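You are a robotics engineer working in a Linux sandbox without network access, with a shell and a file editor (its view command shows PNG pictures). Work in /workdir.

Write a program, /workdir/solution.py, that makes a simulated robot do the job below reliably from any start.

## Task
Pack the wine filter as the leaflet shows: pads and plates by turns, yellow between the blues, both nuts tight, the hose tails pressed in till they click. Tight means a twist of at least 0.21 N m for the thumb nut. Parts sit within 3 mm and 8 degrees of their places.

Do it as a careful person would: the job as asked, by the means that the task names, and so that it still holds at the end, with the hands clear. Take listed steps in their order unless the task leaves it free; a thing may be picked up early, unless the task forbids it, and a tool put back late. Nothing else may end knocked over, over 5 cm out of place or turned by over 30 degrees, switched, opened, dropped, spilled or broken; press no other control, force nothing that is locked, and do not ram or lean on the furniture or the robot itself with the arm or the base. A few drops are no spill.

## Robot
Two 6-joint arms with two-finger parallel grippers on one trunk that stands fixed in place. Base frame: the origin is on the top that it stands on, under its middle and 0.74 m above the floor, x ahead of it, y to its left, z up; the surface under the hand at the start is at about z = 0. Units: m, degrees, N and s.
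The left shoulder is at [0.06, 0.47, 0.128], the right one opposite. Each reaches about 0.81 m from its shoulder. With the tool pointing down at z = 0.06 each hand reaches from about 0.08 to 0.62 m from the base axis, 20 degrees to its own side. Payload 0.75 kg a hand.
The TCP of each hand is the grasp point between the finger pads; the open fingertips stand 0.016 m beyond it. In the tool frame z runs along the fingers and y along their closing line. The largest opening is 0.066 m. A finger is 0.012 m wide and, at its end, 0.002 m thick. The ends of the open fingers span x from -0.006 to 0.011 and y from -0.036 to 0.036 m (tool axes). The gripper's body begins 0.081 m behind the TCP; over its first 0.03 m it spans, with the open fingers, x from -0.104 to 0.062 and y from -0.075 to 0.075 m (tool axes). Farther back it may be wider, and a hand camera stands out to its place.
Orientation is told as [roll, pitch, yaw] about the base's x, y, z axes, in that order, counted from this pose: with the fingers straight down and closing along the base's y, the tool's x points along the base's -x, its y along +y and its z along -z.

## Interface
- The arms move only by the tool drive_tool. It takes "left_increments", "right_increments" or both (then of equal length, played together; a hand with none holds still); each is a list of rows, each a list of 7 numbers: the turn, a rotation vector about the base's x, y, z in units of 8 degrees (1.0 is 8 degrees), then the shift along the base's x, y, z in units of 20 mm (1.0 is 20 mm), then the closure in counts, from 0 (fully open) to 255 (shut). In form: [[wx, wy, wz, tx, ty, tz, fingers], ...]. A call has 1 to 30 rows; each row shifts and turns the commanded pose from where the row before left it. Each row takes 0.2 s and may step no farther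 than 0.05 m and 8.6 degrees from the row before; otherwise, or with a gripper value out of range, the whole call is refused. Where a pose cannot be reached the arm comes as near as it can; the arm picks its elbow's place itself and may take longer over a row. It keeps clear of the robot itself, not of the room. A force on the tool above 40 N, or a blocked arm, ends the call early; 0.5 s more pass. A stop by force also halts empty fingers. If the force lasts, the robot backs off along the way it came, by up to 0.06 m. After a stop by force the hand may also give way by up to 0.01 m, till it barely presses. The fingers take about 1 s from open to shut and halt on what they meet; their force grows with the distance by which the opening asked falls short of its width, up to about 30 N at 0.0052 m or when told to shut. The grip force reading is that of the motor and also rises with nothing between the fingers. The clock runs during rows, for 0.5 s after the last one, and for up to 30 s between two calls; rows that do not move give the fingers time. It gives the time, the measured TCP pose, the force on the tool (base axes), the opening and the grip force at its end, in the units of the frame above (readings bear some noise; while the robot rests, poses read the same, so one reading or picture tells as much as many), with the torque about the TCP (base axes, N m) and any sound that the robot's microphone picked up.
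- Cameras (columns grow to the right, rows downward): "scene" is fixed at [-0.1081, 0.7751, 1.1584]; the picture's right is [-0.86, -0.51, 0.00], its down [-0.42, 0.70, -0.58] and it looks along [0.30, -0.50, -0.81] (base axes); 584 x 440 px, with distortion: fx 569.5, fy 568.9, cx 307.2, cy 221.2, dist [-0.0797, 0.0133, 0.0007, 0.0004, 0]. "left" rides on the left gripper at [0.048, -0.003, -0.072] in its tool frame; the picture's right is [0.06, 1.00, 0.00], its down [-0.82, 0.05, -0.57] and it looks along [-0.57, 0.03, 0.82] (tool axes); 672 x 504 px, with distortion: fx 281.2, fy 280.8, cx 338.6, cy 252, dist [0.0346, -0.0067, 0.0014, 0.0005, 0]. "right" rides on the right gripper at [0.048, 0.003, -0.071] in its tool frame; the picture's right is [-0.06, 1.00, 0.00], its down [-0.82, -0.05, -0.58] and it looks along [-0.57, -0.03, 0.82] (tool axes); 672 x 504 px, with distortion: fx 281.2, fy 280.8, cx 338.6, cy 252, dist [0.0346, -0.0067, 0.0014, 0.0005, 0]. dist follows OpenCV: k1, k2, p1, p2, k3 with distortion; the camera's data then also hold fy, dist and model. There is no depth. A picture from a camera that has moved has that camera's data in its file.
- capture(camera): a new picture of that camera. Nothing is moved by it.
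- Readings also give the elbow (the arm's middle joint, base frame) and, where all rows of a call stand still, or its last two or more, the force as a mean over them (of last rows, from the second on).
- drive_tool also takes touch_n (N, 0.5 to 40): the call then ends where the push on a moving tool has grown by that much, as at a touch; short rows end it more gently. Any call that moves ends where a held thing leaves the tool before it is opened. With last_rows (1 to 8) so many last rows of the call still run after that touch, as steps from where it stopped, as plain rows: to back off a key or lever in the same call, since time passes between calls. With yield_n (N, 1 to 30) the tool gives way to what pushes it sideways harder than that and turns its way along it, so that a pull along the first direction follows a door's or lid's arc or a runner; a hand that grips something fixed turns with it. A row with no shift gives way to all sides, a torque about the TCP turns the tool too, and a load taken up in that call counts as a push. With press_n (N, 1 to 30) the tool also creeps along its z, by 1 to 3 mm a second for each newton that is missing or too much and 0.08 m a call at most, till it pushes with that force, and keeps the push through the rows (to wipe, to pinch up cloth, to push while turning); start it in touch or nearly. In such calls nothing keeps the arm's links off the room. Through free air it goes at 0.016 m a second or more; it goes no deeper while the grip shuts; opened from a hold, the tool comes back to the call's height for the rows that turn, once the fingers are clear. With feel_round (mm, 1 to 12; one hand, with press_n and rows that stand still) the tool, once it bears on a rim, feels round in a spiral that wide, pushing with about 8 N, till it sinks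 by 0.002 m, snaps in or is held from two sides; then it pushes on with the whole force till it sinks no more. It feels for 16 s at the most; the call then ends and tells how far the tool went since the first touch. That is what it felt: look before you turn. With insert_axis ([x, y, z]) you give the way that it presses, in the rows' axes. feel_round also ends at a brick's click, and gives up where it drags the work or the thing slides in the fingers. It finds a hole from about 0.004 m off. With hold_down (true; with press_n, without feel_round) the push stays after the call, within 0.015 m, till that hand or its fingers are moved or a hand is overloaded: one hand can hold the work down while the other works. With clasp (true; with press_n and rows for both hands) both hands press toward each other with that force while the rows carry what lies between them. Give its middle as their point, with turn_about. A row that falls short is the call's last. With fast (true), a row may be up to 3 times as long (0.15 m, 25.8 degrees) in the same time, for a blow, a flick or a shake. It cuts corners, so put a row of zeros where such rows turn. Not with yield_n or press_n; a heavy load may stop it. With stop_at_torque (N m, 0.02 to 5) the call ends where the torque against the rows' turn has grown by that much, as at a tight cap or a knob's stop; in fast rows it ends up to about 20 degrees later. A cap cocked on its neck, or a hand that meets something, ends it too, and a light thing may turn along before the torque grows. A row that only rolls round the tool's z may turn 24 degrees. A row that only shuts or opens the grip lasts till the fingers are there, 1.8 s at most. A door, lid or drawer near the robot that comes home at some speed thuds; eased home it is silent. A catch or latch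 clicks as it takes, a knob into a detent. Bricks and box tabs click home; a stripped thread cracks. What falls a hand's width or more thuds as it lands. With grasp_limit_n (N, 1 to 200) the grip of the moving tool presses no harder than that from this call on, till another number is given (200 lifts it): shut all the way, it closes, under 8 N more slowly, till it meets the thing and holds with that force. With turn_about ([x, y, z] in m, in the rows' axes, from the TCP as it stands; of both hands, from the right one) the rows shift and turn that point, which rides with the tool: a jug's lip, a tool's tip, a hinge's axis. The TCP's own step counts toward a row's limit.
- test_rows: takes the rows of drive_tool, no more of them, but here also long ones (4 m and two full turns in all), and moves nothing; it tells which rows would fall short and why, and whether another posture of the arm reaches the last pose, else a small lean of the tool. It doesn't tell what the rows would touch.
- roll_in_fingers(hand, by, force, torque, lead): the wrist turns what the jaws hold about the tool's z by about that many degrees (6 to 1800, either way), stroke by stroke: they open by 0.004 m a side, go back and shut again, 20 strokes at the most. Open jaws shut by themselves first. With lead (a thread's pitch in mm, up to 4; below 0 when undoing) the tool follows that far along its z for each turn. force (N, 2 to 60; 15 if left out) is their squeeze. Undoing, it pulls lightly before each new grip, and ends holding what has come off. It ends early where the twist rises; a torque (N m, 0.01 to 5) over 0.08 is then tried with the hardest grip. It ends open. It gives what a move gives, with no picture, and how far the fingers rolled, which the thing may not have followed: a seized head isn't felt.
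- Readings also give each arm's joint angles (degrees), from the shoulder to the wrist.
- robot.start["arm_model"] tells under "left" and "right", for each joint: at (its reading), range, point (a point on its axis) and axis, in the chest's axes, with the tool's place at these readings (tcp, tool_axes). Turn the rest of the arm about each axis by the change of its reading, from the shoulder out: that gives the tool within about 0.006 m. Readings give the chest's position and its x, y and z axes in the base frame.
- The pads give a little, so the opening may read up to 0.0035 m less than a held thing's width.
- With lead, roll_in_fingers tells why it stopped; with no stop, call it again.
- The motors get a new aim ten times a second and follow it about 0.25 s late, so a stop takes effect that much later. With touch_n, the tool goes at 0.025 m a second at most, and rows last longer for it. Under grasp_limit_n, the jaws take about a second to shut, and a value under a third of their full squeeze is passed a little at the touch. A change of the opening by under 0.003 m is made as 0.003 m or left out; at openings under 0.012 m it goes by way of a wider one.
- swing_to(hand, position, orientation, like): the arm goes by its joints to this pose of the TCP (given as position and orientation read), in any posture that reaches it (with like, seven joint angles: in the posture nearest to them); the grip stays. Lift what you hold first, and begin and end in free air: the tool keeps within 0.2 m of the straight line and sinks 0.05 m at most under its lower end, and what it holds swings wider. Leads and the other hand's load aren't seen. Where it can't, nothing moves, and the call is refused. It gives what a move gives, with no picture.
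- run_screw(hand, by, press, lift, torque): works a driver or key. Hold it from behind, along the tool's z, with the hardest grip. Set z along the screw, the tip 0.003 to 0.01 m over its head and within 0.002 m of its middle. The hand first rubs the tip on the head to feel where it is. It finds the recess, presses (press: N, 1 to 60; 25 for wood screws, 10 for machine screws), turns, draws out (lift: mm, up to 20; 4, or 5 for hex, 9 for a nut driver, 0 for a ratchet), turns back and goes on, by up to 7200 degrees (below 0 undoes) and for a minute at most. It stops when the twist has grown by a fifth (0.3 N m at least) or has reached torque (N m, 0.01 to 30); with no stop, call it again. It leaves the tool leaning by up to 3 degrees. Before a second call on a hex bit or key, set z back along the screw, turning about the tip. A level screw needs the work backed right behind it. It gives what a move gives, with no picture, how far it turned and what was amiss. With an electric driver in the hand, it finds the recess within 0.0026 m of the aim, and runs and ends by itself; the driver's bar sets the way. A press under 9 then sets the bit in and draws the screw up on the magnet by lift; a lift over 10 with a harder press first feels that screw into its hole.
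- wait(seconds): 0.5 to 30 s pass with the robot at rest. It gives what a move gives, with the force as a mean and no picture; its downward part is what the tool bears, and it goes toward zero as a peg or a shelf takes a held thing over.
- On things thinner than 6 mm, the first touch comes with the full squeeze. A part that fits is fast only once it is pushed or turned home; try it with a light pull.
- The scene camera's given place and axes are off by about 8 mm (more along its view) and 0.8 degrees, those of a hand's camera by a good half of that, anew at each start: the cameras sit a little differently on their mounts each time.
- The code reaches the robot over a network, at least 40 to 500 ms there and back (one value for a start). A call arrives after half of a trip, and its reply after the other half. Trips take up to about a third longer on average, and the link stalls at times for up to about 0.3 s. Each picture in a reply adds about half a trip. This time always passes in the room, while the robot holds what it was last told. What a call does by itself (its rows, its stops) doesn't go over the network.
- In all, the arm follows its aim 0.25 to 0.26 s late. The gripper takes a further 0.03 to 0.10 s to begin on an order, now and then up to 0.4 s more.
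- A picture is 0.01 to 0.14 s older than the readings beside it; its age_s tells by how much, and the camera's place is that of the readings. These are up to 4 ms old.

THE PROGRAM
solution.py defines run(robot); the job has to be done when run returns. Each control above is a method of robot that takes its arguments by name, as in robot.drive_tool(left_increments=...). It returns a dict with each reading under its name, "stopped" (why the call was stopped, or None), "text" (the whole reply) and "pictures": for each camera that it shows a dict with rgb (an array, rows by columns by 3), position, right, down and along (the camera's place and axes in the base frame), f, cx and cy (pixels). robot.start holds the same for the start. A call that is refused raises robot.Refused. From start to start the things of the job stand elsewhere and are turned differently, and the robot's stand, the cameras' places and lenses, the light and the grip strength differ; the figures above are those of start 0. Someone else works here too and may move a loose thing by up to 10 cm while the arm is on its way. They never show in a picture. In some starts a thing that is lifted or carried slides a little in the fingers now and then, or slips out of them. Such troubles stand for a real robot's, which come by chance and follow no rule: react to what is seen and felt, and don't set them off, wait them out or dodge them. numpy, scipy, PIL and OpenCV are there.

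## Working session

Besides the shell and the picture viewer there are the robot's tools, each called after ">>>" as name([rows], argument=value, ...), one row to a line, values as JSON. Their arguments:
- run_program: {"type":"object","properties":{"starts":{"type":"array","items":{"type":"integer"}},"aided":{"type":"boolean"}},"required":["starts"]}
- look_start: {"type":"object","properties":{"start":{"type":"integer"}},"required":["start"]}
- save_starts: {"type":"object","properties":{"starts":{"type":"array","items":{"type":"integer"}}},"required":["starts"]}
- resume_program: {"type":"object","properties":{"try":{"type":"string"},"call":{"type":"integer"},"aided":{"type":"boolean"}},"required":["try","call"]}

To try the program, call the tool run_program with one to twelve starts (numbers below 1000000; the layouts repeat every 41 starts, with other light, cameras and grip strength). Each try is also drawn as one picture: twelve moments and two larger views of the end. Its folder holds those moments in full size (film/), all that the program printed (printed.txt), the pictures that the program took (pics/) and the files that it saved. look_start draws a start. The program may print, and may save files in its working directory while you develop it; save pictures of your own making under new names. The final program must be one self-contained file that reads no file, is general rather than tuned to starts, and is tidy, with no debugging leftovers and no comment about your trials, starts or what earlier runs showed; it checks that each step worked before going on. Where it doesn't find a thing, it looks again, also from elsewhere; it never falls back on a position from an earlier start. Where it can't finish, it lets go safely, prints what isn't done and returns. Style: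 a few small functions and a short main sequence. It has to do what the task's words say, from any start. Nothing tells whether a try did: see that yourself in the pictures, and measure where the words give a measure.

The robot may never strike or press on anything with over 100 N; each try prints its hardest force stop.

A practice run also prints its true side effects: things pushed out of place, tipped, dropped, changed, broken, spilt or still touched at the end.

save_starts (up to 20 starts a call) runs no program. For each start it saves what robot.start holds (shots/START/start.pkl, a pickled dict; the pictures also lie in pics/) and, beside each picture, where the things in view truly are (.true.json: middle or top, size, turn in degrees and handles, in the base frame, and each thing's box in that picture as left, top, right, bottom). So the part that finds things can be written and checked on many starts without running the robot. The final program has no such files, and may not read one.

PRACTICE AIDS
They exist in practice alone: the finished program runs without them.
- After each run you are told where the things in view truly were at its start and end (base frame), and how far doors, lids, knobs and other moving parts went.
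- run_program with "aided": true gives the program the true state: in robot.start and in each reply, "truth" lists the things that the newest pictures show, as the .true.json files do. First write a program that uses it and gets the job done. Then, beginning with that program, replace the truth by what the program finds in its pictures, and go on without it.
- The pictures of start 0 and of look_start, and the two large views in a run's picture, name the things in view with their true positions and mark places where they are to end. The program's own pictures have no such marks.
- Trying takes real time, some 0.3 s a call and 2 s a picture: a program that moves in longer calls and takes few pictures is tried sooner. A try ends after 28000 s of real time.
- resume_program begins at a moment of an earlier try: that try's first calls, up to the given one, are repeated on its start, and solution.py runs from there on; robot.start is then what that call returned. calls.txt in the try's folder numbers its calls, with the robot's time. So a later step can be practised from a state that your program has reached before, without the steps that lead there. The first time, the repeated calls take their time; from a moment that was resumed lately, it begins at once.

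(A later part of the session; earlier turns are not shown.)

>>> run_program(starts=[7,11,19,22,14,16,17,20,25,26,27,28])

```text
start 7: the program ran to its end; ended at 1235 s after 573 calls; force stops 0; side effects: none; picture: runs/025_start7/film.png
truly, at the start (base frame, m): filter pad middle [0.271, 0.363, 0.018], turned -84.0 degrees; filter pad middle [0.358, 0.372, 0.018], turned -84.0 degrees; yellow filter plate middle [0.296, -0.209, 0.02], turned -82.0 degrees; filter pad middle [0.445, 0.38, 0.018], turned -84.0 degrees; blue filter plate middle [0.21, -0.221, 0.02], turned -82.0 degrees; filter pad middle [0.531, 0.389, 0.018], turned -84.0 degrees; pressure plate middle [0.382, -0.197, 0.028], turned -82.0 degrees; thick washer middle [0.266, 0.172, 0.018], turned -104.0 degrees; thick washer middle [0.23, 0.025, 0.018], turned -104.0 degrees; thumb nut middle [0.252, 0.223, 0.013], turned -127.0 degrees; hose tail middle [0.254, 0.122, 0.033], turned -104.0 degrees; thumb nut middle [0.201, -0.043, 0.016], turned -39.0 degrees; hose tail middle [0.242, 0.075, 0.033], turned -104.0 degrees; fittings block middle [0.248, 0.099, 0.01], turned -104.0 degrees; plate rest middle [0.253, -0.215, 0.008], turned -82.0 degrees; pad rest middle [0.401, 0.376, 0.008], turned -84.0 degrees
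truly, at the end (base frame, m): filter pad middle [0.344, 0.083, 0.032], turned -100.0 degrees; blue filter plate middle [0.345, 0.085, 0.038], turned 80.0 degrees; filter pad middle [0.344, 0.085, 0.044], turned -100.0 degrees; yellow filter plate middle [0.344, 0.085, 0.05], turned -100.0 degrees; filter pad middle [0.344, 0.084, 0.056], turned -100.0 degrees; blue filter plate middle [0.344, 0.084, 0.062], turned -100.0 degrees; pressure plate middle [0.344, 0.083, 0.082], turned -100.0 degrees; thick washer middle [0.356, 0.154, 0.084], turned -111.0 degrees; thumb nut middle [0.357, 0.155, 0.094], turned -104.0 degrees; hose tail middle [0.348, 0.107, 0.107], turned -107.0 degrees; thumb nut middle [0.331, 0.013, 0.094], turned -23.0 degrees; hose tail middle [0.34, 0.059, 0.107], turned -108.0 degrees; pad rest middle [0.401, 0.376, 0.008], turned -84.0 degrees; plate rest middle [0.253, -0.215, 0.008], turned -82.0 degrees; fittings block middle [0.248, 0.101, 0.01], turned -104.0 degrees
[480] thumb nut: tight at 0.35 N m
[497] thumb nut: tight at 0.34 N m
[571] The filter is packed.

start 11: the program ran to its end; ended at 1340 s after 607 calls; force stops 0; side effects: none; picture: runs/025_start11/film.png
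truly, at the start (base frame, m): filter pad middle [0.253, 0.306, 0.018], turned -91.0 degrees; blue filter plate middle [0.128, -0.273, 0.02], turned -96.0 degrees; filter pad middle [0.34, 0.304, 0.018], turned -91.0 degrees; yellow filter plate middle [0.301, -0.29, 0.02], turned -96.0 degrees; filter pad middle [0.427, 0.302, 0.018], turned -91.0 degrees; blue filter plate middle [0.215, -0.282, 0.02], turned -96.0 degrees; filter pad middle [0.514, 0.3, 0.018], turned -91.0 degrees; pressure plate middle [0.388, -0.299, 0.028], turned -96.0 degrees; thick washer middle [0.179, 0.112, 0.018], turned -89.0 degrees; thick washer middle [0.181, -0.04, 0.018], turned -89.0 degrees; thumb nut middle [0.178, 0.17, 0.016], turned -89.0 degrees; hose tail middle [0.18, 0.06, 0.033], turned -89.0 degrees; thumb nut middle [0.171, -0.122, 0.013], turned 71.0 degrees; hose tail middle [0.18, 0.012, 0.033], turned -89.0 degrees; pad rest middle [0.384, 0.303, 0.008], turned -91.0 degrees; fittings block middle [0.18, 0.036, 0.01], turned -89.0 degrees
truly, at the end (base frame, m): filter pad middle [0.289, 0.022, 0.032], turned -102.0 degrees; blue filter plate middle [0.289, 0.023, 0.038], turned -102.0 degrees; filter pad middle [0.289, 0.023, 0.044], turned -102.0 degrees; yellow filter plate middle [0.289, 0.023, 0.05], turned 78.0 degrees; filter pad middle [0.289, 0.023, 0.056], turned -102.0 degrees; blue filter plate middle [0.29, 0.022, 0.062], turned 78.0 degrees; filter pad middle [0.289, 0.024, 0.068], turned -102.0 degrees; pressure plate middle [0.289, 0.023, 0.082], turned 78.0 degrees; thick washer middle [0.304, 0.092, 0.084], turned -91.0 degrees; thick washer middle [0.275, -0.048, 0.084], turned -89.0 degrees; thumb nut middle [0.304, 0.093, 0.094],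 turned -69.0 degrees; hose tail middle [0.294, 0.046, 0.107], turned -96.0 degrees; thumb nut middle [0.274, -0.048, 0.094], turned 12.0 degrees; hose tail middle [0.284, -0.001, 0.107], turned -103.0 degrees; plate rest middle [0.258, -0.286, 0.008], turned -96.0 degrees; pad rest middle [0.384, 0.303, 0.008], turned -91.0 degrees
[487] thumb nut: tight at 0.35 N m
[510] thumb nut: tight at 0.34 N m
[605] The filter is packed.

start 19: the program ran to its end; ended at 1309 s after 745 calls; force stops 1, the hardest at 40 N; side effects: none; picture: runs/025_start19/film.png
truly, at the start (base frame, m): filter pad middle [0.226, 0.448, 0.018], turned -81.0 degrees; blue filter plate middle [0.163, -0.094, 0.02], turned -113.0 degrees; filter pad middle [0.312, 0.462, 0.018], turned -81.0 degrees; yellow filter plate middle [0.323, -0.163, 0.02], turned -113.0 degrees; filter pad middle [0.398, 0.475, 0.018], turned -81.0 degrees; blue filter plate middle [0.243, -0.128, 0.02], turned -113.0 degrees; filter pad middle [0.484, 0.489, 0.018], turned -81.0 degrees; pressure plate middle [0.403, -0.198, 0.028], turned -113.0 degrees; thick washer middle [0.277, 0.246, 0.018], turned -90.0 degrees; thick washer middle [0.278, 0.094, 0.018], turned -90.0 degrees; thumb nut middle [0.277, 0.304, 0.016], turned -90.0 degrees; hose tail middle [0.278, 0.194, 0.033], turned -90.0 degrees; thumb nut middle [0.299, 0.013, 0.012], turned -122.0 degrees; hose tail middle [0.278, 0.146, 0.033], turned -90.0 degrees; pad rest middle [0.355, 0.468, 0.008], turned -81.0 degrees; fittings block middle [0.278, 0.17, 0.01], turned -90.0 degrees
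truly, at the end (base frame, m): filter pad middle [0.386, 0.153, 0.044], turned -97.0 degrees; blue filter plate middle [0.385, 0.153, 0.038], turned -97.0 degrees; yellow filter plate middle [0.386, 0.153, 0.05], turned -97.0 degrees; filter pad middle [0.385, 0.153, 0.056], turned -97.0 degrees; blue filter plate middle [0.387, 0.154, 0.062], turned -97.0 degrees; filter pad middle [0.385, 0.154, 0.068], turned -96.0 degrees; pressure plate middle [0.386, 0.154, 0.082], turned -96.0 degrees; thick washer middle [0.393, 0.225, 0.084], turned -89.0 degrees; thumb nut middle [0.394, 0.225, 0.094], turned -171.0 degrees; hose tail middle [0.388, 0.178, 0.107], turned -81.0 degrees; thumb nut middle [0.377, 0.082, 0.094], turned -5.0 degrees; hose tail middle [0.383, 0.13, 0.107], turned -91.0 degrees; pad rest middle [0.352, 0.468, 0.008], turned -81.0 degrees; fittings block middle [0.276, 0.179, 0.01], turned -90.0 degrees; plate rest middle [0.283, -0.145, 0.008], turned -114.0 degrees
[411] thumb nut: it does not sit in the fingers
[431] thumb nut: it does not sit in the fingers
[446] thumb nut: the hand did not get down to it
[468] thumb nut: it does not sit in the fingers
[618] thumb nut: tight at 0.36 N m
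[658] thumb nut: tight at 0.36 N m
[743] The filter is packed.

start 22: the program ran to its end; ended at 1035 s after 604 calls; force stops 0; side effects: none; picture: runs/025_start22/film.png
truly, at the start (base frame, m): filter pad middle [0.136, 0.202, 0.018], turned -94.0 degrees; blue filter plate middle [0.238, -0.406, 0.02], turned -72.0 degrees; filter pad middle [0.222, 0.196, 0.018], turned -94.0 degrees; yellow filter plate middle [0.404, -0.351, 0.02], turned -72.0 degrees; filter pad middle [0.309, 0.191, 0.018], turned -94.0 degrees; blue filter plate middle [0.321, -0.378, 0.02], turned -72.0 degrees; filter pad middle [0.396, 0.185, 0.018], turned -94.0 degrees; pressure plate middle [0.486, -0.324, 0.028], turned -72.0 degrees; thick washer middle [0.249, -0.007, 0.018], turned -88.0 degrees; thick washer middle [0.255, -0.159, 0.018], turned -88.0 degrees; thumb nut middle [0.247, 0.051, 0.016], turned -88.0 degrees; hose tail middle [0.251, -0.059, 0.033], turned -88.0 degrees; thumb nut middle [0.257, -0.217, 0.016], turned -88.0 degrees; hose tail middle [0.253, -0.107, 0.033], turned -88.0 degrees; plate rest middle [0.362, -0.365, 0.008], turned -72.0 degrees; pad rest middle [0.266, 0.193, 0.008], turned -94.0 degrees
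truly, at the end (base frame, m): filter pad middle [0.372, -0.077, 0.032], turned 93.0 degrees; blue filter plate middle [0.372, -0.076, 0.038], turned -87.0 degrees; filter pad middle [0.37, -0.077, 0.044], turned -87.0 degrees; yellow filter plate middle [0.372, -0.076, 0.05], turned -87.0 degrees; filter pad middle [0.372, -0.077, 0.056], turned -87.0 degrees; blue filter plate middle [0.371, -0.076, 0.062], turned -87.0 degrees; filter pad middle [0.372, -0.078, 0.068], turned -87.0 degrees; pressure plate middle [0.371, -0.076, 0.082], turned -86.0 degrees; thick washer middle [0.375, -0.149, 0.084], turned -87.0 degrees; thumb nut middle [0.375, -0.149, 0.094], turned -50.0 degrees; hose tail middle [0.37, -0.052, 0.107], turned -87.0 degrees; thumb nut middle [0.367, -0.005, 0.094], turned -64.0 degrees; hose tail middle [0.373, -0.1, 0.107], turned -82.0 degrees; plate rest middle [0.363, -0.365, 0.008], turned -72.0 degrees; pad rest middle [0.266, 0.193, 0.008], turned -94.0 degrees; fittings block middle [0.251, -0.085, 0.01], turned -87.0 degrees
[502] thumb nut: tight at 0.35 N m
[525] thumb nut: tight at 0.34 N m
[602] The filter is packed.

start 14: the program ran to its end; ended at 1228 s after 649 calls; force stops 0; side effects: none; picture: runs/025_start14/film.png
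truly, at the start (base frame, m): filter pad middle [0.275, 0.301, 0.018], turned -75.0 degrees; blue filter plate middle [0.121, -0.246, 0.02], turned -93.0 degrees; filter pad middle [0.359, 0.324, 0.018], turned -75.0 degrees; yellow filter plate middle [0.294, -0.256, 0.02], turned -93.0 degrees; filter pad middle [0.443, 0.347, 0.018], turned -75.0 degrees; blue filter plate middle [0.208, -0.251, 0.02], turned -93.0 degrees; filter pad middle [0.527, 0.37, 0.018], turned -75.0 degrees; pressure plate middle [0.381, -0.261, 0.028], turned -93.0 degrees; thick washer middle [0.244, 0.098, 0.018], turned -100.0 degrees; thick washer middle [0.219, -0.052, 0.018], turned -100.0 degrees; thumb nut middle [0.276, 0.165, 0.016], turned -123.0 degrees; hose tail middle [0.235, 0.047, 0.033], turned -100.0 degrees; thumb nut middle [0.209, -0.109, 0.016], turned -100.0 degrees; hose tail middle [0.227, -0.001, 0.033], turned -100.0 degrees; fittings block middle [0.231, 0.023, 0.01], turned -100.0 degrees; leaflet middle [0.596, -0.095, 0.133], turned -103.0 degrees
truly, at the end (base frame, m): filter pad middle [0.323, 0.017, 0.032], turned -89.0 degrees; blue filter plate middle [0.324, 0.016, 0.038], turned -89.0 degrees; filter pad middle [0.324, 0.016, 0.044], turned -89.0 degrees; yellow filter plate middle [0.324, 0.016, 0.05], turned -89.0 degrees; filter pad middle [0.325, 0.016, 0.056], turned -89.0 degrees; blue filter plate middle [0.324, 0.017, 0.062], turned -89.0 degrees; filter pad middle [0.324, 0.017, 0.068], turned -90.0 degrees; pressure plate middle [0.324, 0.017, 0.082], turned -90.0 degrees; thick washer middle [0.323, 0.088, 0.084], turned -109.0 degrees; thick washer middle [0.325, -0.056, 0.084], turned -103.0 degrees; thumb nut middle [0.323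, 0.088, 0.094], turned -125.0 degrees; hose tail middle [0.324, -0.007, 0.107], turned -105.0 degrees; thumb nut middle [0.325, -0.056, 0.094], turned -71.0 degrees; hose tail middle [0.324, 0.041, 0.107], turned -105.0 degrees; pad rest middle [0.401, 0.336, 0.008], turned -75.0 degrees; plate rest middle [0.251, -0.254, 0.008], turned -93.0 degrees
[303] thumb nut: it is not where it was seen
[314] thumb nut: it is not where it was seen
[325] thumb nut: it is not where it was seen
[530] thumb nut: tight at 0.34 N m
[552] thumb nut: tight at 0.35 N m
[647] The filter is packed.

start 16: the program ran to its end; ended at 1179 s after 617 calls; force stops 0; side effects: none; picture: runs/025_start16/film.png
truly, at the start (base frame, m): filter pad middle [0.248, 0.298, 0.018], turned -73.0 degrees; blue filter plate middle [0.203, -0.264, 0.02], turned -91.0 degrees; filter pad middle [0.331, 0.324, 0.018], turned -73.0 degrees; yellow filter plate middle [0.377, -0.267, 0.02], turned -91.0 degrees; filter pad middle [0.414, 0.35, 0.018], turned -73.0 degrees; blue filter plate middle [0.29, -0.266, 0.02], turned -91.0 degrees; filter pad middle [0.497, 0.376, 0.018], turned -73.0 degrees; pressure plate middle [0.464, -0.268, 0.028], turned -91.0 degrees; thick washer middle [0.234, 0.078, 0.018], turned -95.0 degrees; thick washer middle [0.22, -0.074, 0.018], turned -95.0 degrees; thumb nut middle [0.239, 0.135, 0.016], turned -95.0 degrees; hose tail middle [0.229, 0.026, 0.033], turned -95.0 degrees; thumb nut middle [0.198, -0.138, 0.016], turned -96.0 degrees; hose tail middle [0.225, -0.022, 0.033], turned -95.0 degrees; fittings block middle [0.227, 0.002, 0.01], turned -95.0 degrees; pad rest middle [0.373, 0.337, 0.008], turned -73.0 degrees
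truly, at the end (base frame, m): filter pad middle [0.351, 0.055, 0.032], turned -97.0 degrees; blue filter plate middle [0.35, 0.057, 0.038], turned -97.0 degrees; filter pad middle [0.351, 0.056, 0.044], turned -98.0 degrees; yellow filter plate middle [0.351, 0.056, 0.05], turned -97.0 degrees; filter pad middle [0.35, 0.056, 0.056], turned -97.0 degrees; blue filter plate middle [0.35, 0.057, 0.062], turned -97.0 degrees; filter pad middle [0.351, 0.055, 0.068], turned -97.0 degrees; pressure plate middle [0.35, 0.056, 0.082], turned -97.0 degrees; thick washer middle [0.359, 0.128, 0.084], turned -97.0 degrees; thick washer middle [0.34, -0.015, 0.084], turned -97.0 degrees; thumb nut middle [0.36, 0.128, 0.094], turned -84.0 degrees; hose tail middle [0.353, 0.08, 0.107], turned -103.0 degrees; thumb nut middle [0.341, -0.015, 0.094], turned -70.0 degrees; hose tail middle [0.347, 0.032, 0.107], turned -109.0 degrees; pad rest middle [0.373, 0.337, 0.008], turned -73.0 degrees; plate rest middle [0.333, -0.266, 0.008], turned -91.0 degrees
[498] thumb nut: tight at 0.33 N m
[518] thumb nut: tight at 0.35 N m
[615] The filter is packed.

start 17: the program ran to its end; ended at 1144 s after 613 calls; force stops 0; side effects: none; picture: runs/025_start17/film.png
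truly, at the start (base frame, m): filter pad middle [0.257, 0.327, 0.018], turned -94.0 degrees; blue filter plate middle [0.211, -0.274, 0.02], turned -91.0 degrees; filter pad middle [0.344, 0.321, 0.018], turned -94.0 degrees; yellow filter plate middle [0.385, -0.278, 0.02], turned -91.0 degrees; filter pad middle [0.431, 0.314, 0.018], turned -94.0 degrees; blue filter plate middle [0.298, -0.276, 0.02], turned -91.0 degrees; filter pad middle [0.517, 0.308, 0.018], turned -94.0 degrees; pressure plate middle [0.455, -0.299, 0.028], turned -92.0 degrees; thick washer middle [0.152, 0.138, 0.018], turned -66.0 degrees; thick washer middle [0.213, -0.001, 0.018], turned -66.0 degrees; thumb nut middle [0.118, 0.187, 0.016], turned -148.0 degrees; hose tail middle [0.173, 0.09, 0.033], turned -66.0 degrees; thumb nut middle [0.237, -0.054, 0.016], turned -66.0 degrees; hose tail middle [0.193, 0.046, 0.033], turned -66.0 degrees; plate rest middle [0.342, -0.277, 0.008], turned -91.0 degrees; pad rest middle [0.387, 0.317, 0.008], turned -94.0 degrees
truly, at the end (base frame, m): filter pad middle [0.323, 0.039, 0.032], turned -93.0 degrees; blue filter plate middle [0.322, 0.04, 0.038], turned -93.0 degrees; filter pad middle [0.323, 0.039, 0.044], turned -93.0 degrees; yellow filter plate middle [0.323, 0.04, 0.05], turned -93.0 degrees; filter pad middle [0.322, 0.04, 0.056], turned -93.0 degrees; blue filter plate middle [0.322, 0.04, 0.062], turned -93.0 degrees; filter pad middle [0.323, 0.039, 0.068], turned -93.0 degrees; pressure plate middle [0.322, 0.039, 0.082], turned -93.0 degrees; thick washer middle [0.327, 0.111, 0.084], turned -70.0 degrees; thumb nut middle [0.326, 0.111, 0.094], turned -132.0 degrees; hose tail middle [0.321, 0.015, 0.107],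 turned -72.0 degrees; thumb nut middle [0.319, -0.032, 0.094], turned -59.0 degrees; hose tail middle [0.324, 0.063, 0.107], turned -73.0 degrees; plate rest middle [0.342, -0.277, 0.008], turned -91.0 degrees; pad rest middle [0.387, 0.317, 0.008], turned -94.0 degrees; fittings block middle [0.182, 0.073, 0.01], turned -66.0 degrees
[520] thumb nut: tight at 0.35 N m
[539] thumb nut: tight at 0.34 N m
[611] The filter is packed.

start 20: the program ran to its end; ended at 1539 s after 746 calls; force stops 0; side effects: none; picture: runs/025_start20/film.png
truly, at the start (base frame, m): filter pad middle [0.247, 0.304, 0.018], turned -104.0 degrees; blue filter plate middle [0.235, -0.29, 0.02], turned -95.0 degrees; filter pad middle [0.331, 0.283, 0.018], turned -104.0 degrees; yellow filter plate middle [0.408, -0.305, 0.02], turned -95.0 degrees; filter pad middle [0.416, 0.262, 0.018], turned -104.0 degrees; blue filter plate middle [0.321, -0.298, 0.02], turned -95.0 degrees; filter pad middle [0.5, 0.241, 0.018], turned -104.0 degrees; pressure plate middle [0.495, -0.313, 0.028], turned -95.0 degrees; thick washer middle [0.222, 0.082, 0.018], turned -77.0 degrees; thick washer middle [0.255, -0.066, 0.018], turned -77.0 degrees; thumb nut middle [0.209, 0.139, 0.016], turned -77.0 degrees; hose tail middle [0.233, 0.031, 0.033], turned -77.0 degrees; thumb nut middle [0.276, -0.111, 0.016], turned 21.0 degrees; hose tail middle [0.244, -0.016, 0.033], turned -77.0 degrees; fittings block middle [0.238, 0.008, 0.01], turned -77.0 degrees; pad rest middle [0.374, 0.273, 0.008], turned -104.0 degrees
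truly, at the end (base frame, m): filter pad middle [0.368, 0.012, 0.032], turned -90.0 degrees; blue filter plate middle [0.368, 0.013, 0.038], turned -91.0 degrees; filter pad middle [0.368, 0.012, 0.044], turned -90.0 degrees; yellow filter plate middle [0.368, 0.013, 0.05], turned -91.0 degrees; filter pad middle [0.368, 0.011, 0.056], turned -90.0 degrees; blue filter plate middle [0.368, 0.013, 0.062], turned -91.0 degrees; filter pad middle [0.368, 0.011, 0.068], turned -90.0 degrees; pressure plate middle [0.368, 0.012, 0.082], turned -90.0 degrees; thick washer middle [0.368, -0.06, 0.084], turned -73.0 degrees; thumb nut middle [0.369, 0.084, 0.094], turned -52.0 degrees; hose tail middle [0.368, -0.012, 0.107], turned -59.0 degrees; thumb nut middle [0.367, -0.06, 0.094], turned 47.0 degrees; hose tail middle [0.368, 0.036, 0.107], turned -104.0 degrees; plate rest middle [0.364, -0.301, 0.008], turned -95.0 degrees; pad rest middle [0.374, 0.273, 0.008], turned -104.0 degrees; fittings block middle [0.24, 0.005, 0.01], turned -78.0 degrees
[572] thumb nut: tight at 0.33 N m
[592] thumb nut: tight at 0.36 N m
[608] hose tail: the fingers did not close on it
[624] hose tail: the fingers did not close on it
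[640] hose tail: the fingers did not close on it
[656] hose tail: the fingers did not close on it
[744] The filter is packed.

start 25: the program ran to its end; ended at 1166 s after 616 calls; force stops 0; side effects: none; picture: runs/025_start25/film.png
truly, at the start (base frame, m): filter pad middle [0.064, 0.228, 0.018], turned -76.0 degrees; blue filter plate middle [0.287, -0.277, 0.02], turned -98.0 degrees; filter pad middle [0.148, 0.248, 0.018], turned -76.0 degrees; yellow filter plate middle [0.46, -0.302, 0.02], turned -98.0 degrees; filter pad middle [0.233, 0.269, 0.018], turned -76.0 degrees; blue filter plate middle [0.373, -0.29, 0.02], turned -98.0 degrees; filter pad middle [0.317, 0.29, 0.018], turned -76.0 degrees; pressure plate middle [0.546, -0.315, 0.028], turned -98.0 degrees; thick washer middle [0.205, 0.074, 0.018], turned -74.0 degrees; thick washer middle [0.247, -0.073, 0.018], turned -74.0 degrees; thumb nut middle [0.189, 0.129, 0.016], turned -74.0 degrees; hose tail middle [0.219, 0.024, 0.033], turned -74.0 degrees; thumb nut middle [0.263, -0.128, 0.016], turned -74.0 degrees; hose tail middle [0.232, -0.023, 0.033], turned -74.0 degrees; fittings block middle [0.226, 0.001, 0.01], turned -74.0 degrees; pad rest middle [0.19, 0.259, 0.008], turned -76.0 degrees
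truly, at the end (base frame, m): filter pad middle [0.308, 0.006, 0.068], turned -76.0 degrees; blue filter plate middle [0.309, 0.006, 0.038], turned -76.0 degrees; filter pad middle [0.309, 0.007, 0.032], turned -77.0 degrees; yellow filter plate middle [0.308, 0.006, 0.05], turned -76.0 degrees; filter pad middle [0.309, 0.006, 0.044], turned -76.0 degrees; blue filter plate middle [0.307, 0.006, 0.062], turned -76.0 degrees; filter pad middle [0.308, 0.005, 0.056], turned -76.0 degrees; pressure plate middle [0.309, 0.007, 0.082], turned -77.0 degrees; thick washer middle [0.325, -0.064, 0.084], turned -71.0 degrees; thumb nut middle [0.291, 0.076, 0.094], turned -25.0 degrees; hose tail middle [0.303, 0.03, 0.107], turned -77.0 degrees; thumb nut middle [0.325, -0.064, 0.094], turned -39.0 degrees; hose tail middle [0.314, -0.016, 0.107], turned -71.0 degrees; pad rest middle [0.19, 0.259, 0.008], turned -76.0 degrees; plate rest middle [0.416, -0.296, 0.008], turned -98.0 degrees; stabiliser tub middle [0.523, 0.639, 0.04], turned -64.0 degrees
[507] thumb nut: tight at 0.35 N m
[527] thumb nut: tight at 0.36 N m
[614] The filter is packed.

start 26: the program ran to its end; ended at 1147 s after 571 calls; force stops 0; side effects: none; picture: runs/025_start26/film.png
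truly, at the start (base frame, m): filter pad middle [0.252, 0.304, 0.018], turned -104.0 degrees; blue filter plate middle [0.222, -0.342, 0.02], turned -80.0 degrees; filter pad middle [0.336, 0.282, 0.018], turned -104.0 degrees; yellow filter plate middle [0.393, -0.311, 0.02], turned -80.0 degrees; filter pad middle [0.42, 0.261, 0.018], turned -104.0 degrees; blue filter plate middle [0.307, -0.327, 0.02], turned -80.0 degrees; filter pad middle [0.505, 0.24, 0.018], turned -104.0 degrees; pressure plate middle [0.482, -0.245, 0.028], turned 99.0 degrees; thick washer middle [0.224, 0.063, 0.018], turned -106.0 degrees; thick washer middle [0.182, -0.083, 0.018], turned -106.0 degrees; thumb nut middle [0.24, 0.119, 0.016], turned -106.0 degrees; hose tail middle [0.21, 0.013, 0.033], turned -106.0 degrees; thumb nut middle [0.166, -0.139, 0.016], turned -106.0 degrees; hose tail middle [0.197, -0.033, 0.033], turned -106.0 degrees; pad rest middle [0.378, 0.272, 0.008], turned -104.0 degrees; fittings block middle [0.203, -0.01, 0.01], turned -106.0 degrees
truly, at the end (base frame, m): filter pad middle [0.35, -0.046, 0.032], turned -97.0 degrees; blue filter plate middle [0.349, -0.044, 0.038], turned -97.0 degrees; filter pad middle [0.349, -0.046, 0.044], turned -97.0 degrees; yellow filter plate middle [0.35, -0.045, 0.05], turned -97.0 degrees; filter pad middle [0.35, -0.046, 0.056], turned -97.0 degrees; blue filter plate middle [0.349, -0.045, 0.062], turned -96.0 degrees; filter pad middle [0.35, -0.046, 0.068], turned -97.0 degrees; pressure plate middle [0.35, -0.045, 0.082], turned 83.0 degrees; thick washer middle [0.341, -0.116, 0.084], turned -107.0 degrees; thick washer middle [0.357, 0.026, 0.084], turned -108.0 degrees; thumb nut middle [0.358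, 0.026, 0.094], turned -78.0 degrees; hose tail middle [0.348, -0.068, 0.107], turned -106.0 degrees; thumb nut middle [0.341, -0.117, 0.094], turned -80.0 degrees; hose tail middle [0.353, -0.021, 0.107], turned -106.0 degrees; plate rest middle [0.352, -0.318, 0.008], turned -80.0 degrees; pad rest middle [0.378, 0.272, 0.008], turned -104.0 degrees
[476] thumb nut: tight at 0.35 N m
[496] thumb nut: tight at 0.33 N m
[569] The filter is packed.

start 27: the program ran to its end; ended at 1300 s after 660 calls; force stops 0; side effects: none; picture: runs/025_start27/film.png
truly, at the start (base frame, m): filter pad middle [0.222, 0.324, 0.018], turned -93.0 degrees; blue filter plate middle [0.242, -0.264, 0.02], turned -102.0 degrees; filter pad middle [0.309, 0.32, 0.018], turned -93.0 degrees; yellow filter plate middle [0.412, -0.301, 0.02], turned -102.0 degrees; filter pad middle [0.395, 0.315, 0.018], turned -93.0 degrees; blue filter plate middle [0.327, -0.282, 0.02], turned -102.0 degrees; filter pad middle [0.482, 0.311, 0.018], turned -93.0 degrees; pressure plate middle [0.497, -0.319, 0.028], turned -102.0 degrees; thick washer middle [0.218, 0.078, 0.018], turned -92.0 degrees; thick washer middle [0.212, -0.073, 0.018], turned -92.0 degrees; thumb nut middle [0.221, 0.136, 0.016], turned -92.0 degrees; hose tail middle [0.216, 0.027, 0.033], turned -92.0 degrees; thumb nut middle [0.219, -0.124, 0.016], turned -83.0 degrees; hose tail middle [0.214, -0.021, 0.033], turned -92.0 degrees; pad rest middle [0.352, 0.317, 0.008], turned -93.0 degrees; fittings block middle [0.215, 0.003, 0.01], turned -92.0 degrees
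truly, at the end (base frame, m): filter pad middle [0.346, 0.011, 0.032], turned -87.0 degrees; blue filter plate middle [0.346, 0.012, 0.038], turned -88.0 degrees; filter pad middle [0.347, 0.013, 0.044], turned -87.0 degrees; yellow filter plate middle [0.346, 0.012, 0.05], turned -88.0 degrees; filter pad middle [0.346, 0.012, 0.056], turned -88.0 degrees; blue filter plate middle [0.346, 0.012, 0.062], turned -87.0 degrees; filter pad middle [0.347, 0.011, 0.068], turned -88.0 degrees; pressure plate middle [0.346, 0.012, 0.082], turned -87.0 degrees; thick washer middle [0.344, 0.084, 0.084], turned -93.0 degrees; thick washer middle [0.349, -0.061, 0.084], turned -93.0 degrees; thumb nut middle [0.343, 0.084, 0.094], turned -73.0 degrees; hose tail middle [0.345, 0.036, 0.107], turned -106.0 degrees; thumb nut middle [0.349, -0.06, 0.094], turned -58.0 degrees; hose tail middle [0.347, -0.011, 0.107], turned -92.0 degrees; pad rest middle [0.352, 0.317, 0.008], turned -93.0 degrees; plate rest middle [0.369, -0.291, 0.008], turned -102.0 degrees
[540] thumb nut: tight at 0.38 N m
[563] thumb nut: tight at 0.35 N m
[658] The filter is packed.

start 28: the program ran to its end; ended at 1238 s after 677 calls; force stops 0; side effects: none; picture: runs/025_start28/film.png
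truly, at the start (base frame, m): filter pad middle [0.152, 0.284, 0.018], turned -110.0 degrees; blue filter plate middle [0.225, -0.346, 0.02], turned -77.0 degrees; filter pad middle [0.234, 0.255, 0.018], turned -110.0 degrees; yellow filter plate middle [0.395, -0.308, 0.02], turned -77.0 degrees; filter pad middle [0.316, 0.226, 0.018], turned -110.0 degrees; blue filter plate middle [0.31, -0.327, 0.02], turned -77.0 degrees; filter pad middle [0.398, 0.196, 0.018], turned -110.0 degrees; pressure plate middle [0.48, -0.288, 0.028], turned -77.0 degrees; thick washer middle [0.255, 0.039, 0.018], turned -105.0 degrees; thick washer middle [0.216, -0.108, 0.018], turned -105.0 degrees; thumb nut middle [0.255, 0.083, 0.016], turned -124.0 degrees; hose tail middle [0.241, -0.011, 0.033], turned -105.0 degrees; thumb nut middle [0.201, -0.164, 0.016], turned -105.0 degrees; hose tail middle [0.229, -0.057, 0.033], turned -105.0 degrees; fittings block middle [0.235, -0.034, 0.01], turned -105.0 degrees; plate rest middle [0.353, -0.317, 0.008], turned -77.0 degrees
truly, at the end (base frame, m): filter pad middle [0.334, -0.029, 0.032], turned 86.0 degrees; blue filter plate middle [0.334, -0.029, 0.038], turned -94.0 degrees; filter pad middle [0.335, -0.029, 0.044], turned -94.0 degrees; yellow filter plate middle [0.334, -0.028, 0.05], turned -94.0 degrees; filter pad middle [0.335, -0.028, 0.056], turned -94.0 degrees; blue filter plate middle [0.334, -0.029, 0.062], turned -94.0 degrees; filter pad middle [0.334, -0.029, 0.067], turned -94.0 degrees; pressure plate middle [0.335, -0.029, 0.081], turned -94.0 degrees; thick washer middle [0.329, -0.101, 0.084], turned -109.0 degrees; thick washer middle [0.339, 0.043, 0.083], turned -92.0 degrees; thumb nut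 middle [0.339, 0.043, 0.093], turned 147.0 degrees; hose tail middle [0.337, -0.005, 0.107], turned -104.0 degrees; thumb nut middle [0.33, -0.101, 0.094], turned -110.0 degrees; hose tail middle [0.333, -0.053, 0.107], turned -106.0 degrees; plate rest middle [0.353, -0.317, 0.008], turned -77.0 degrees; pad rest middle [0.275, 0.24, 0.008], turned -110.0 degrees
[300] thumb nut: the hand did not get down to it
[313] thumb nut: the hand did not get down to it
[325] thumb nut: the hand did not get down to it
[337] thumb nut: the hand did not get down to it
[552] thumb nut: tight at 0.34 N m
[592] thumb nut: tight at 0.39 N m
[675] The filter is packed.
```

```bash
cd /workdir && cat mk.sh && wc -l src/*.py && cat src/f_steps.py
```

```text
#!/bin/bash
# usage: mk.sh extra files...
cd /workdir; cat src/[a-m]_*.py "$@" > solution.py; python3 -m py_compile solution.py && wc -l solution.py
  166 src/a_geometry.py
   65 src/b_things.py
  138 src/c_vision.py
   72 src/c_vision2.py
  214 src/d_arm.py
  155 src/e_bench.py
  259 src/f_steps.py
 1069 total
# ---------------------------------------------------------------- taking a part and putting it on

def pick(bench, kind, plan):
    """Looks at the part twice on the way down, grips it, and gives its pose in the tool's frame."""
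    arm, grip, place, _ = plan
    arm.open_to(opening(kind))
    tip = 6 if tilt(place) > DEG else 0.5 if kind.round else 2
    for height, spread in ((80, doubt(max(tip, 3), 4, 8, 8)), (25, doubt(tip, 2.5, 3, 3))):
        bench.travel(arm, shift(z=height * MM) @ place @ grip)
        found = identify(arm.look(), kind, place, spread, 0.55 if kind.round else 0.68)
        if not found:
            raise Trouble("it is not where it was seen")
        place = levelled(kind, found.pose)
    hand = kept_above(place @ grip, 0, kind.width)
    arm.settle(shift(z=22 * MM) @ hand, doubt(1, 0.6, 1, 3))
    arm.move(shift(z=3 * MM) @ hand, pace=0.25)
    arm.settle(hand, doubt(1, 0.6, 1, 1.2))
    if norm(twist(arm.pose, hand)[3:]) > 7 * MM:
        raise Trouble("the hand did not get down to it")
    arm.open_to(0, 15 if kind is PAD else 200)
    if not arm.holds(kind):
        raise Trouble("the fingers did not close on it")
    return inv(arm.pose) @ place


def in_hand(arm, kind, held):
    """The part's pose in the tool's frame, measured anew: it may have slid or swung in the fingers."""
    view = arm.look()
    view.move_to(arm.mount)
    slid, swung = (fit(view, kind.shape, held, np.r_[np.array([0.4, swing, 0.4]) * DEG, np.array([along, 0.8, 5]) * MM])
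                   for swing, along in ((0.5 if kind.round else 1.5, 3), (7, 7)))
    found = swung if swung.support > slid.support + 0.06 else slid
    if not arm.holds(kind) or found.support < 0.45:
        raise Trouble("it does not sit in the fingers")
    return found.pose


def socket_seen(bench, arm, held, goal):
    """The goal, shifted as far as the pressure plate is seen to lie off the filter's middle."""
    view, plate = arm.look(), bench.place_of(STACK[-1])
    view.blockers += TAIL.shape.solids_at(arm.pose @ held)
    found = fit(view, PRESSURE.shape, plate, doubt(0.3, 0.5, 1.5, 1.5))
    return shift(*(found.pose - plate)[:2, 3]) @ goal if found.support > 0.5 else goal


def insert(bench, arm, seat, goal, held):
    """Carries the part over its rods or socket and works it on; gives its pose in the tool's frame."""
    def at(height, aside=(0, 0)):
        return shift(*aside, (seat.mouth + height) * MM - goal[2, 3]) @ goal @ inv(held)

    arm.move(arm.drawn_in(shift(z=0.03) @ arm.pose), pace=0.5)
    bench.travel(arm, at(22))
    held = in_hand(arm, seat.kind, held)
    if seat.kind is TAIL:
        goal = socket_seen(bench, arm, held, goal)
    for aside in np.array([(0, 0), (0, 0), (1, 0), (-1, 0), (0, 1), (0, -1), (1, 1), (-1, -1), (1, -1), (-1, 1)]) * 1.4 * MM:
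        with contextlib.suppress(Trouble):
            arm.move(at(7, aside), pace=0.2)
            arm.settle(at(3, aside), doubt(1, 3, 0.5, 1.5) if seat.kind.round else doubt(0.8, 0.25, 0.5, 1.5))
            arm.wiggle_to(at(-9, aside))
        held = in_hand(arm, seat.kind, held)
        ends = np.array([(ROD_X, 0, 0), (-ROD_X, 0, 0)]) * MM * (not seat.kind.round)
        if carry(arm.pose @ held, ends)[:, 2].max() < (seat.mouth - 3.5) * MM:
            return held
    raise Trouble("it would not go on")


def lower(bench, arm, seat, goal, held):
    """Takes the part down its rods as far as the hand has room, and lets go."""
    hand = kept_above(shift(z=3 * MM) @ level(*goal[:2, 3], seat.z * MM, heading(goal)) @ inv(held), (seat.z + 4) * MM, arm.width)
    while hand[2, 3] < arm.pose[2, 3] and not bench.clear(hand, opening(seat.kind)):
        hand = shift(z=2 * MM) @ hand
    if hand[2, 3] < arm.pose[2, 3] - 4 * MM:
        arm.move(hand, pace=0.3)


def let_go(arm):
    arm.open_to(arm.width + 16)
    for _ in range(2):
        with contextlib.suppress(Trouble):
            return arm.move(arm.drawn_in(shift(z=max(0.03, 0.145 - arm.pose[2, 3])) @ arm.pose), pace=0.6)


def sighted(bench, seat, height):
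    """Where the part is, if it is on its rods or in its socket; it is looked for near a height (mm)."""
    goal = shift(z=(height - seat.z) * MM) @ bench.place_of(seat)
    for yaw in (None, 0, 45):
        view = bench.arm.look() if yaw is None else bench.look_at(level(*goal[:2, 3], 0.1, yaw * DEG), 0.06)
        found = view and identify(view, seat.kind, goal, doubt(0.5 if seat.kind.round else 2, 1, 1.5, 4))
        if found and apart(found.pose, goal) < 4 * MM:
            return found.pose
    return None


def draw_nearer(bench, kind, place):
    """Hooks the shut fingers behind a part that lies too far out to be gripped, and draws it in."""
    arm = min(bench.arms, key=lambda arm: arm.distance(place))
    away = arm.bearing(place)
    if not kind.round:
        away += wrapped(heading(place) + np.pi / 2 - away, np.pi)
    behind = level(*place[:3, 3], away) @ shift((kind.width / 2 + 24) * MM)
    hook = arm.vantage(behind, FINGER_END * MM)
    if arm.distance(place) < 0.5 or hook is None or not bench.clear(hook, 0):
        raise Trouble("no hand can get at it")
    hook = kept_above(hook, MM, 0)
    arm.open_to(4)
    bench.travel(arm, shift(z=0.03) @ hook)
    arm.settle(hook, doubt(3, 3, 3, 1.5))
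    arm.move(shift(*-0.06 * behind[:2, 0]) @ hook, pace=0.25)
    raise Trouble("it had to be drawn nearer")


def bring(bench, seat, place, choice):
    """Takes the part from its place to its seat. If it will not go on, it is laid back."""
    goal = shift(z=(seat.mouth - 9 - seat.z) * MM) @ bench.place_of(seat)
    plans = list(itertools.islice(bench.plans(seat.kind, place, goal), choice))
    if not plans:
        draw_nearer(bench, seat.kind, place)
    plan = plans[-1]
    arm, held = plan.arm, pick(bench, seat.kind, plan)
    taken_from = arm.pose @ held
    try:
        held = insert(bench, arm, seat, plan.goal, held)
    except Trouble:
        if arm.holds(seat.kind):
            bench.travel(arm, shift(z=0.03) @ taken_from @ inv(held))
            arm.move(shift(z=4 * MM) @ taken_from @ inv(held), pace=0.25)
        raise
    lower(bench, arm, seat, plan.goal, held)


def put_on(bench, seat):
    kind, goal = seat.kind, bench.place_of(seat)
    near = shift(-0.1) @ goal if kind.round else shift(0.15, 0.3 if kind is PAD else -0.3)
    for choice in (1, 1, 1, 2, 4, 1, 8, 16):
        place = levelled(kind, bench.search(kind, near)[1].pose)
        try:
            bring(bench, seat, place, choice)
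        except Trouble as trouble:
            print(f"{kind.name}: {trouble}")
            near = bench.arm.pose
            for hints in bench.hints.values():
                hints.clear()
        let_go(bench.arm)
        pose = sighted(bench, seat, seat.z) if apart(bench.arm.pose, goal) < 0.05 else None
        if pose is not None and -2.5 * MM < (pose - goal)[2, 3] < 5 * MM:
            return bench.add_obstacle(kind, goal)
    raise Trouble(f"the {kind.name} could not be put on")


# ---------------------------------------------------------------- nuts and hose tails

STROKE = 320
TWIST = 0.33


def take_hold(bench, seat, kind, height):
    """Brings an open hand, as upright as may be, over a part that is on the filter."""
    place = shift(z=(height - seat.z) * MM) @ bench.place_of(seat)
    plan = next(bench.plans(kind, place, place, rise=0), None)
    if not plan:
        raise Trouble(f"no hand can get at the {kind.name}")
    plan.arm.open_to(opening(kind))
    bench.travel(plan.arm, shift(z=0.028) @ plan.place @ plan.grip)
    return plan


def grip_nut(bench, arm, seat, height, ahead, force):
    """Turns the open hand back till it has so many degrees ahead of it, and grips the nut. Gives the nut's height."""
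    arm.open_to(opening(NUT))
    arm.roll(STROKE / 2 + arm.sign * arm.joints[5] / DEG - ahead, 23)
    nut = shift(z=(height - seat.z) * MM) @ bench.place_of(seat)
    found = identify(arm.look(), NUT, nut, doubt(0.3, 1, 1.5, 2), 0.45)
    if not found:
        raise Trouble("the nut is not on its rod")
    hand = level(*found.pose[:3, 3], heading(arm.pose @ DOWN)) @ shift(z=2 * MM) @ grip_on(NUT)
    arm.settle(hand, doubt(1.5, 5, 0.9, 1.7))
    arm.open_to(0, force)
    arm.ease()
    return found.pose[2, 3] / MM


def run_down(bench, seat):
    """Spins the nut with a light grip till it lies on its washer."""
    arm, height = take_hold(bench, seat, NUT, seat.z).arm, seat.z
    for _ in range(16):
        height = grip_nut(bench, arm, seat, height, STROKE, 12)
        if "torque" in str(arm.roll(STROKE, 14, stop_at_torque=0.09)) and height < NUT_HOME + 2.2:
            return let_go(arm)
    raise Trouble("the nut does not run down")


def tighten(bench, seat):
    """Turns the nut on in small steps with the full grip, till the wrist reads the twist with some to spare."""
    arm = take_hold(bench, seat, NUT, NUT_HOME).arm
    for _ in range(4):
        grip_nut(bench, arm, seat, NUT_HOME, STROKE / 2 + 30, 200)
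        twists = [0, 0, 0]
        for _ in range(28):
            arm.roll(5 if twists[-1] > TWIST / 2 else 10, 4)
            twists.append(arm.moment[2])
            if np.mean(twists[-3:]) > TWIST:
                print(f"thumb nut: tight at {np.mean(twists[-3:]):.2f} N m")
                return let_go(arm)
            if -arm.sign * arm.joints[5] > STROKE / 2 * DEG:
                break
    raise Trouble("the nut does not come tight")


def press_home(bench, seat):
    """Holds the tail by its barb, with the fingertips on its collar, and pushes till it clicks."""
    barb = TAIL._replace(width=11, fingertips=25)
    for force in (16, 28, 30, 30):
        if "snap" in bench.arm.sounds:
            break
        arm, grip, place, _ = take_hold(bench, seat, barb, seat.z)
        found = identify(arm.look(), TAIL, place, doubt(1, 1, 1.5, 2), 0.45)
        if not found:
            raise Trouble("the hose tail is not in its socket")
        arm.move(shift(z=4 * MM) @ levelled(TAIL, found.pose) @ grip, pace=0.3)
        arm.settle(levelled(TAIL, found.pose) @ grip, doubt(1, 5, 0.7, 1.5))
        arm.open_to(0)
        arm.drive([STILL] * 14, press_n=force, insert_axis=[0, 0, -1])
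        let_go(arm)
    if "snap" not in bench.arm.sounds:
        raise Trouble("the hose tail did not click")
    bench.arm.sounds = ""


# ---------------------------------------------------------------- the job

LAYERS = PAD, BLUE, PAD, YELLOW, PAD, BLUE, PAD, PRESSURE
LEVELS = BED_TOP + np.cumsum([0] + [kind.thickness for kind in LAYERS])
NUT_HOME = LEVELS[-1] + WASHER.thickness
STACK = [Seat(kind, 0, z, ROD_TOP) for kind, z in zip(LAYERS, LEVELS)]
WASHERS = [Seat(WASHER, x, LEVELS[-1], ROD_TOP) for x in (ROD_X, -ROD_X)]
NUTS = [Seat(NUT, x, THREAD_TOP, ROD_TOP) for x in (ROD_X, -ROD_X)]
TAILS = [Seat(TAIL, x, LEVELS[-1] + 1.5, LEVELS[-1] + 12) for x in (SOCKET_X, -SOCKET_X)]
STEPS = ([(put_on, seat) for seat in STACK + WASHERS]
         + [(step, seat) for seat in NUTS for step in (put_on, run_down)] + [(tighten, seat) for seat in NUTS[::-1]]
         + [(step, seat) for seat in TAILS for step in (put_on, press_home)])


def run(robot):
    bench, to_do = Bench(robot), list(STEPS)
    try:
        for arm in bench.arms:
            bench.calibrate(arm)
        while to_do:
            step, seat = to_do[0]
            step(bench, seat)
            to_do.pop(0)
        print("The filter is packed.")
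    except (Trouble, robot.Refused) as trouble:
        print(f"Stopped: {trouble}. Not done:", "; ".join(f"{step.__name__} {seat.kind.name}" for step, seat in to_do))
        let_go(bench.arm)
    for arm in bench.arms:
        with contextlib.suppress(Trouble):
            bench.travel(arm, arm.home)
```

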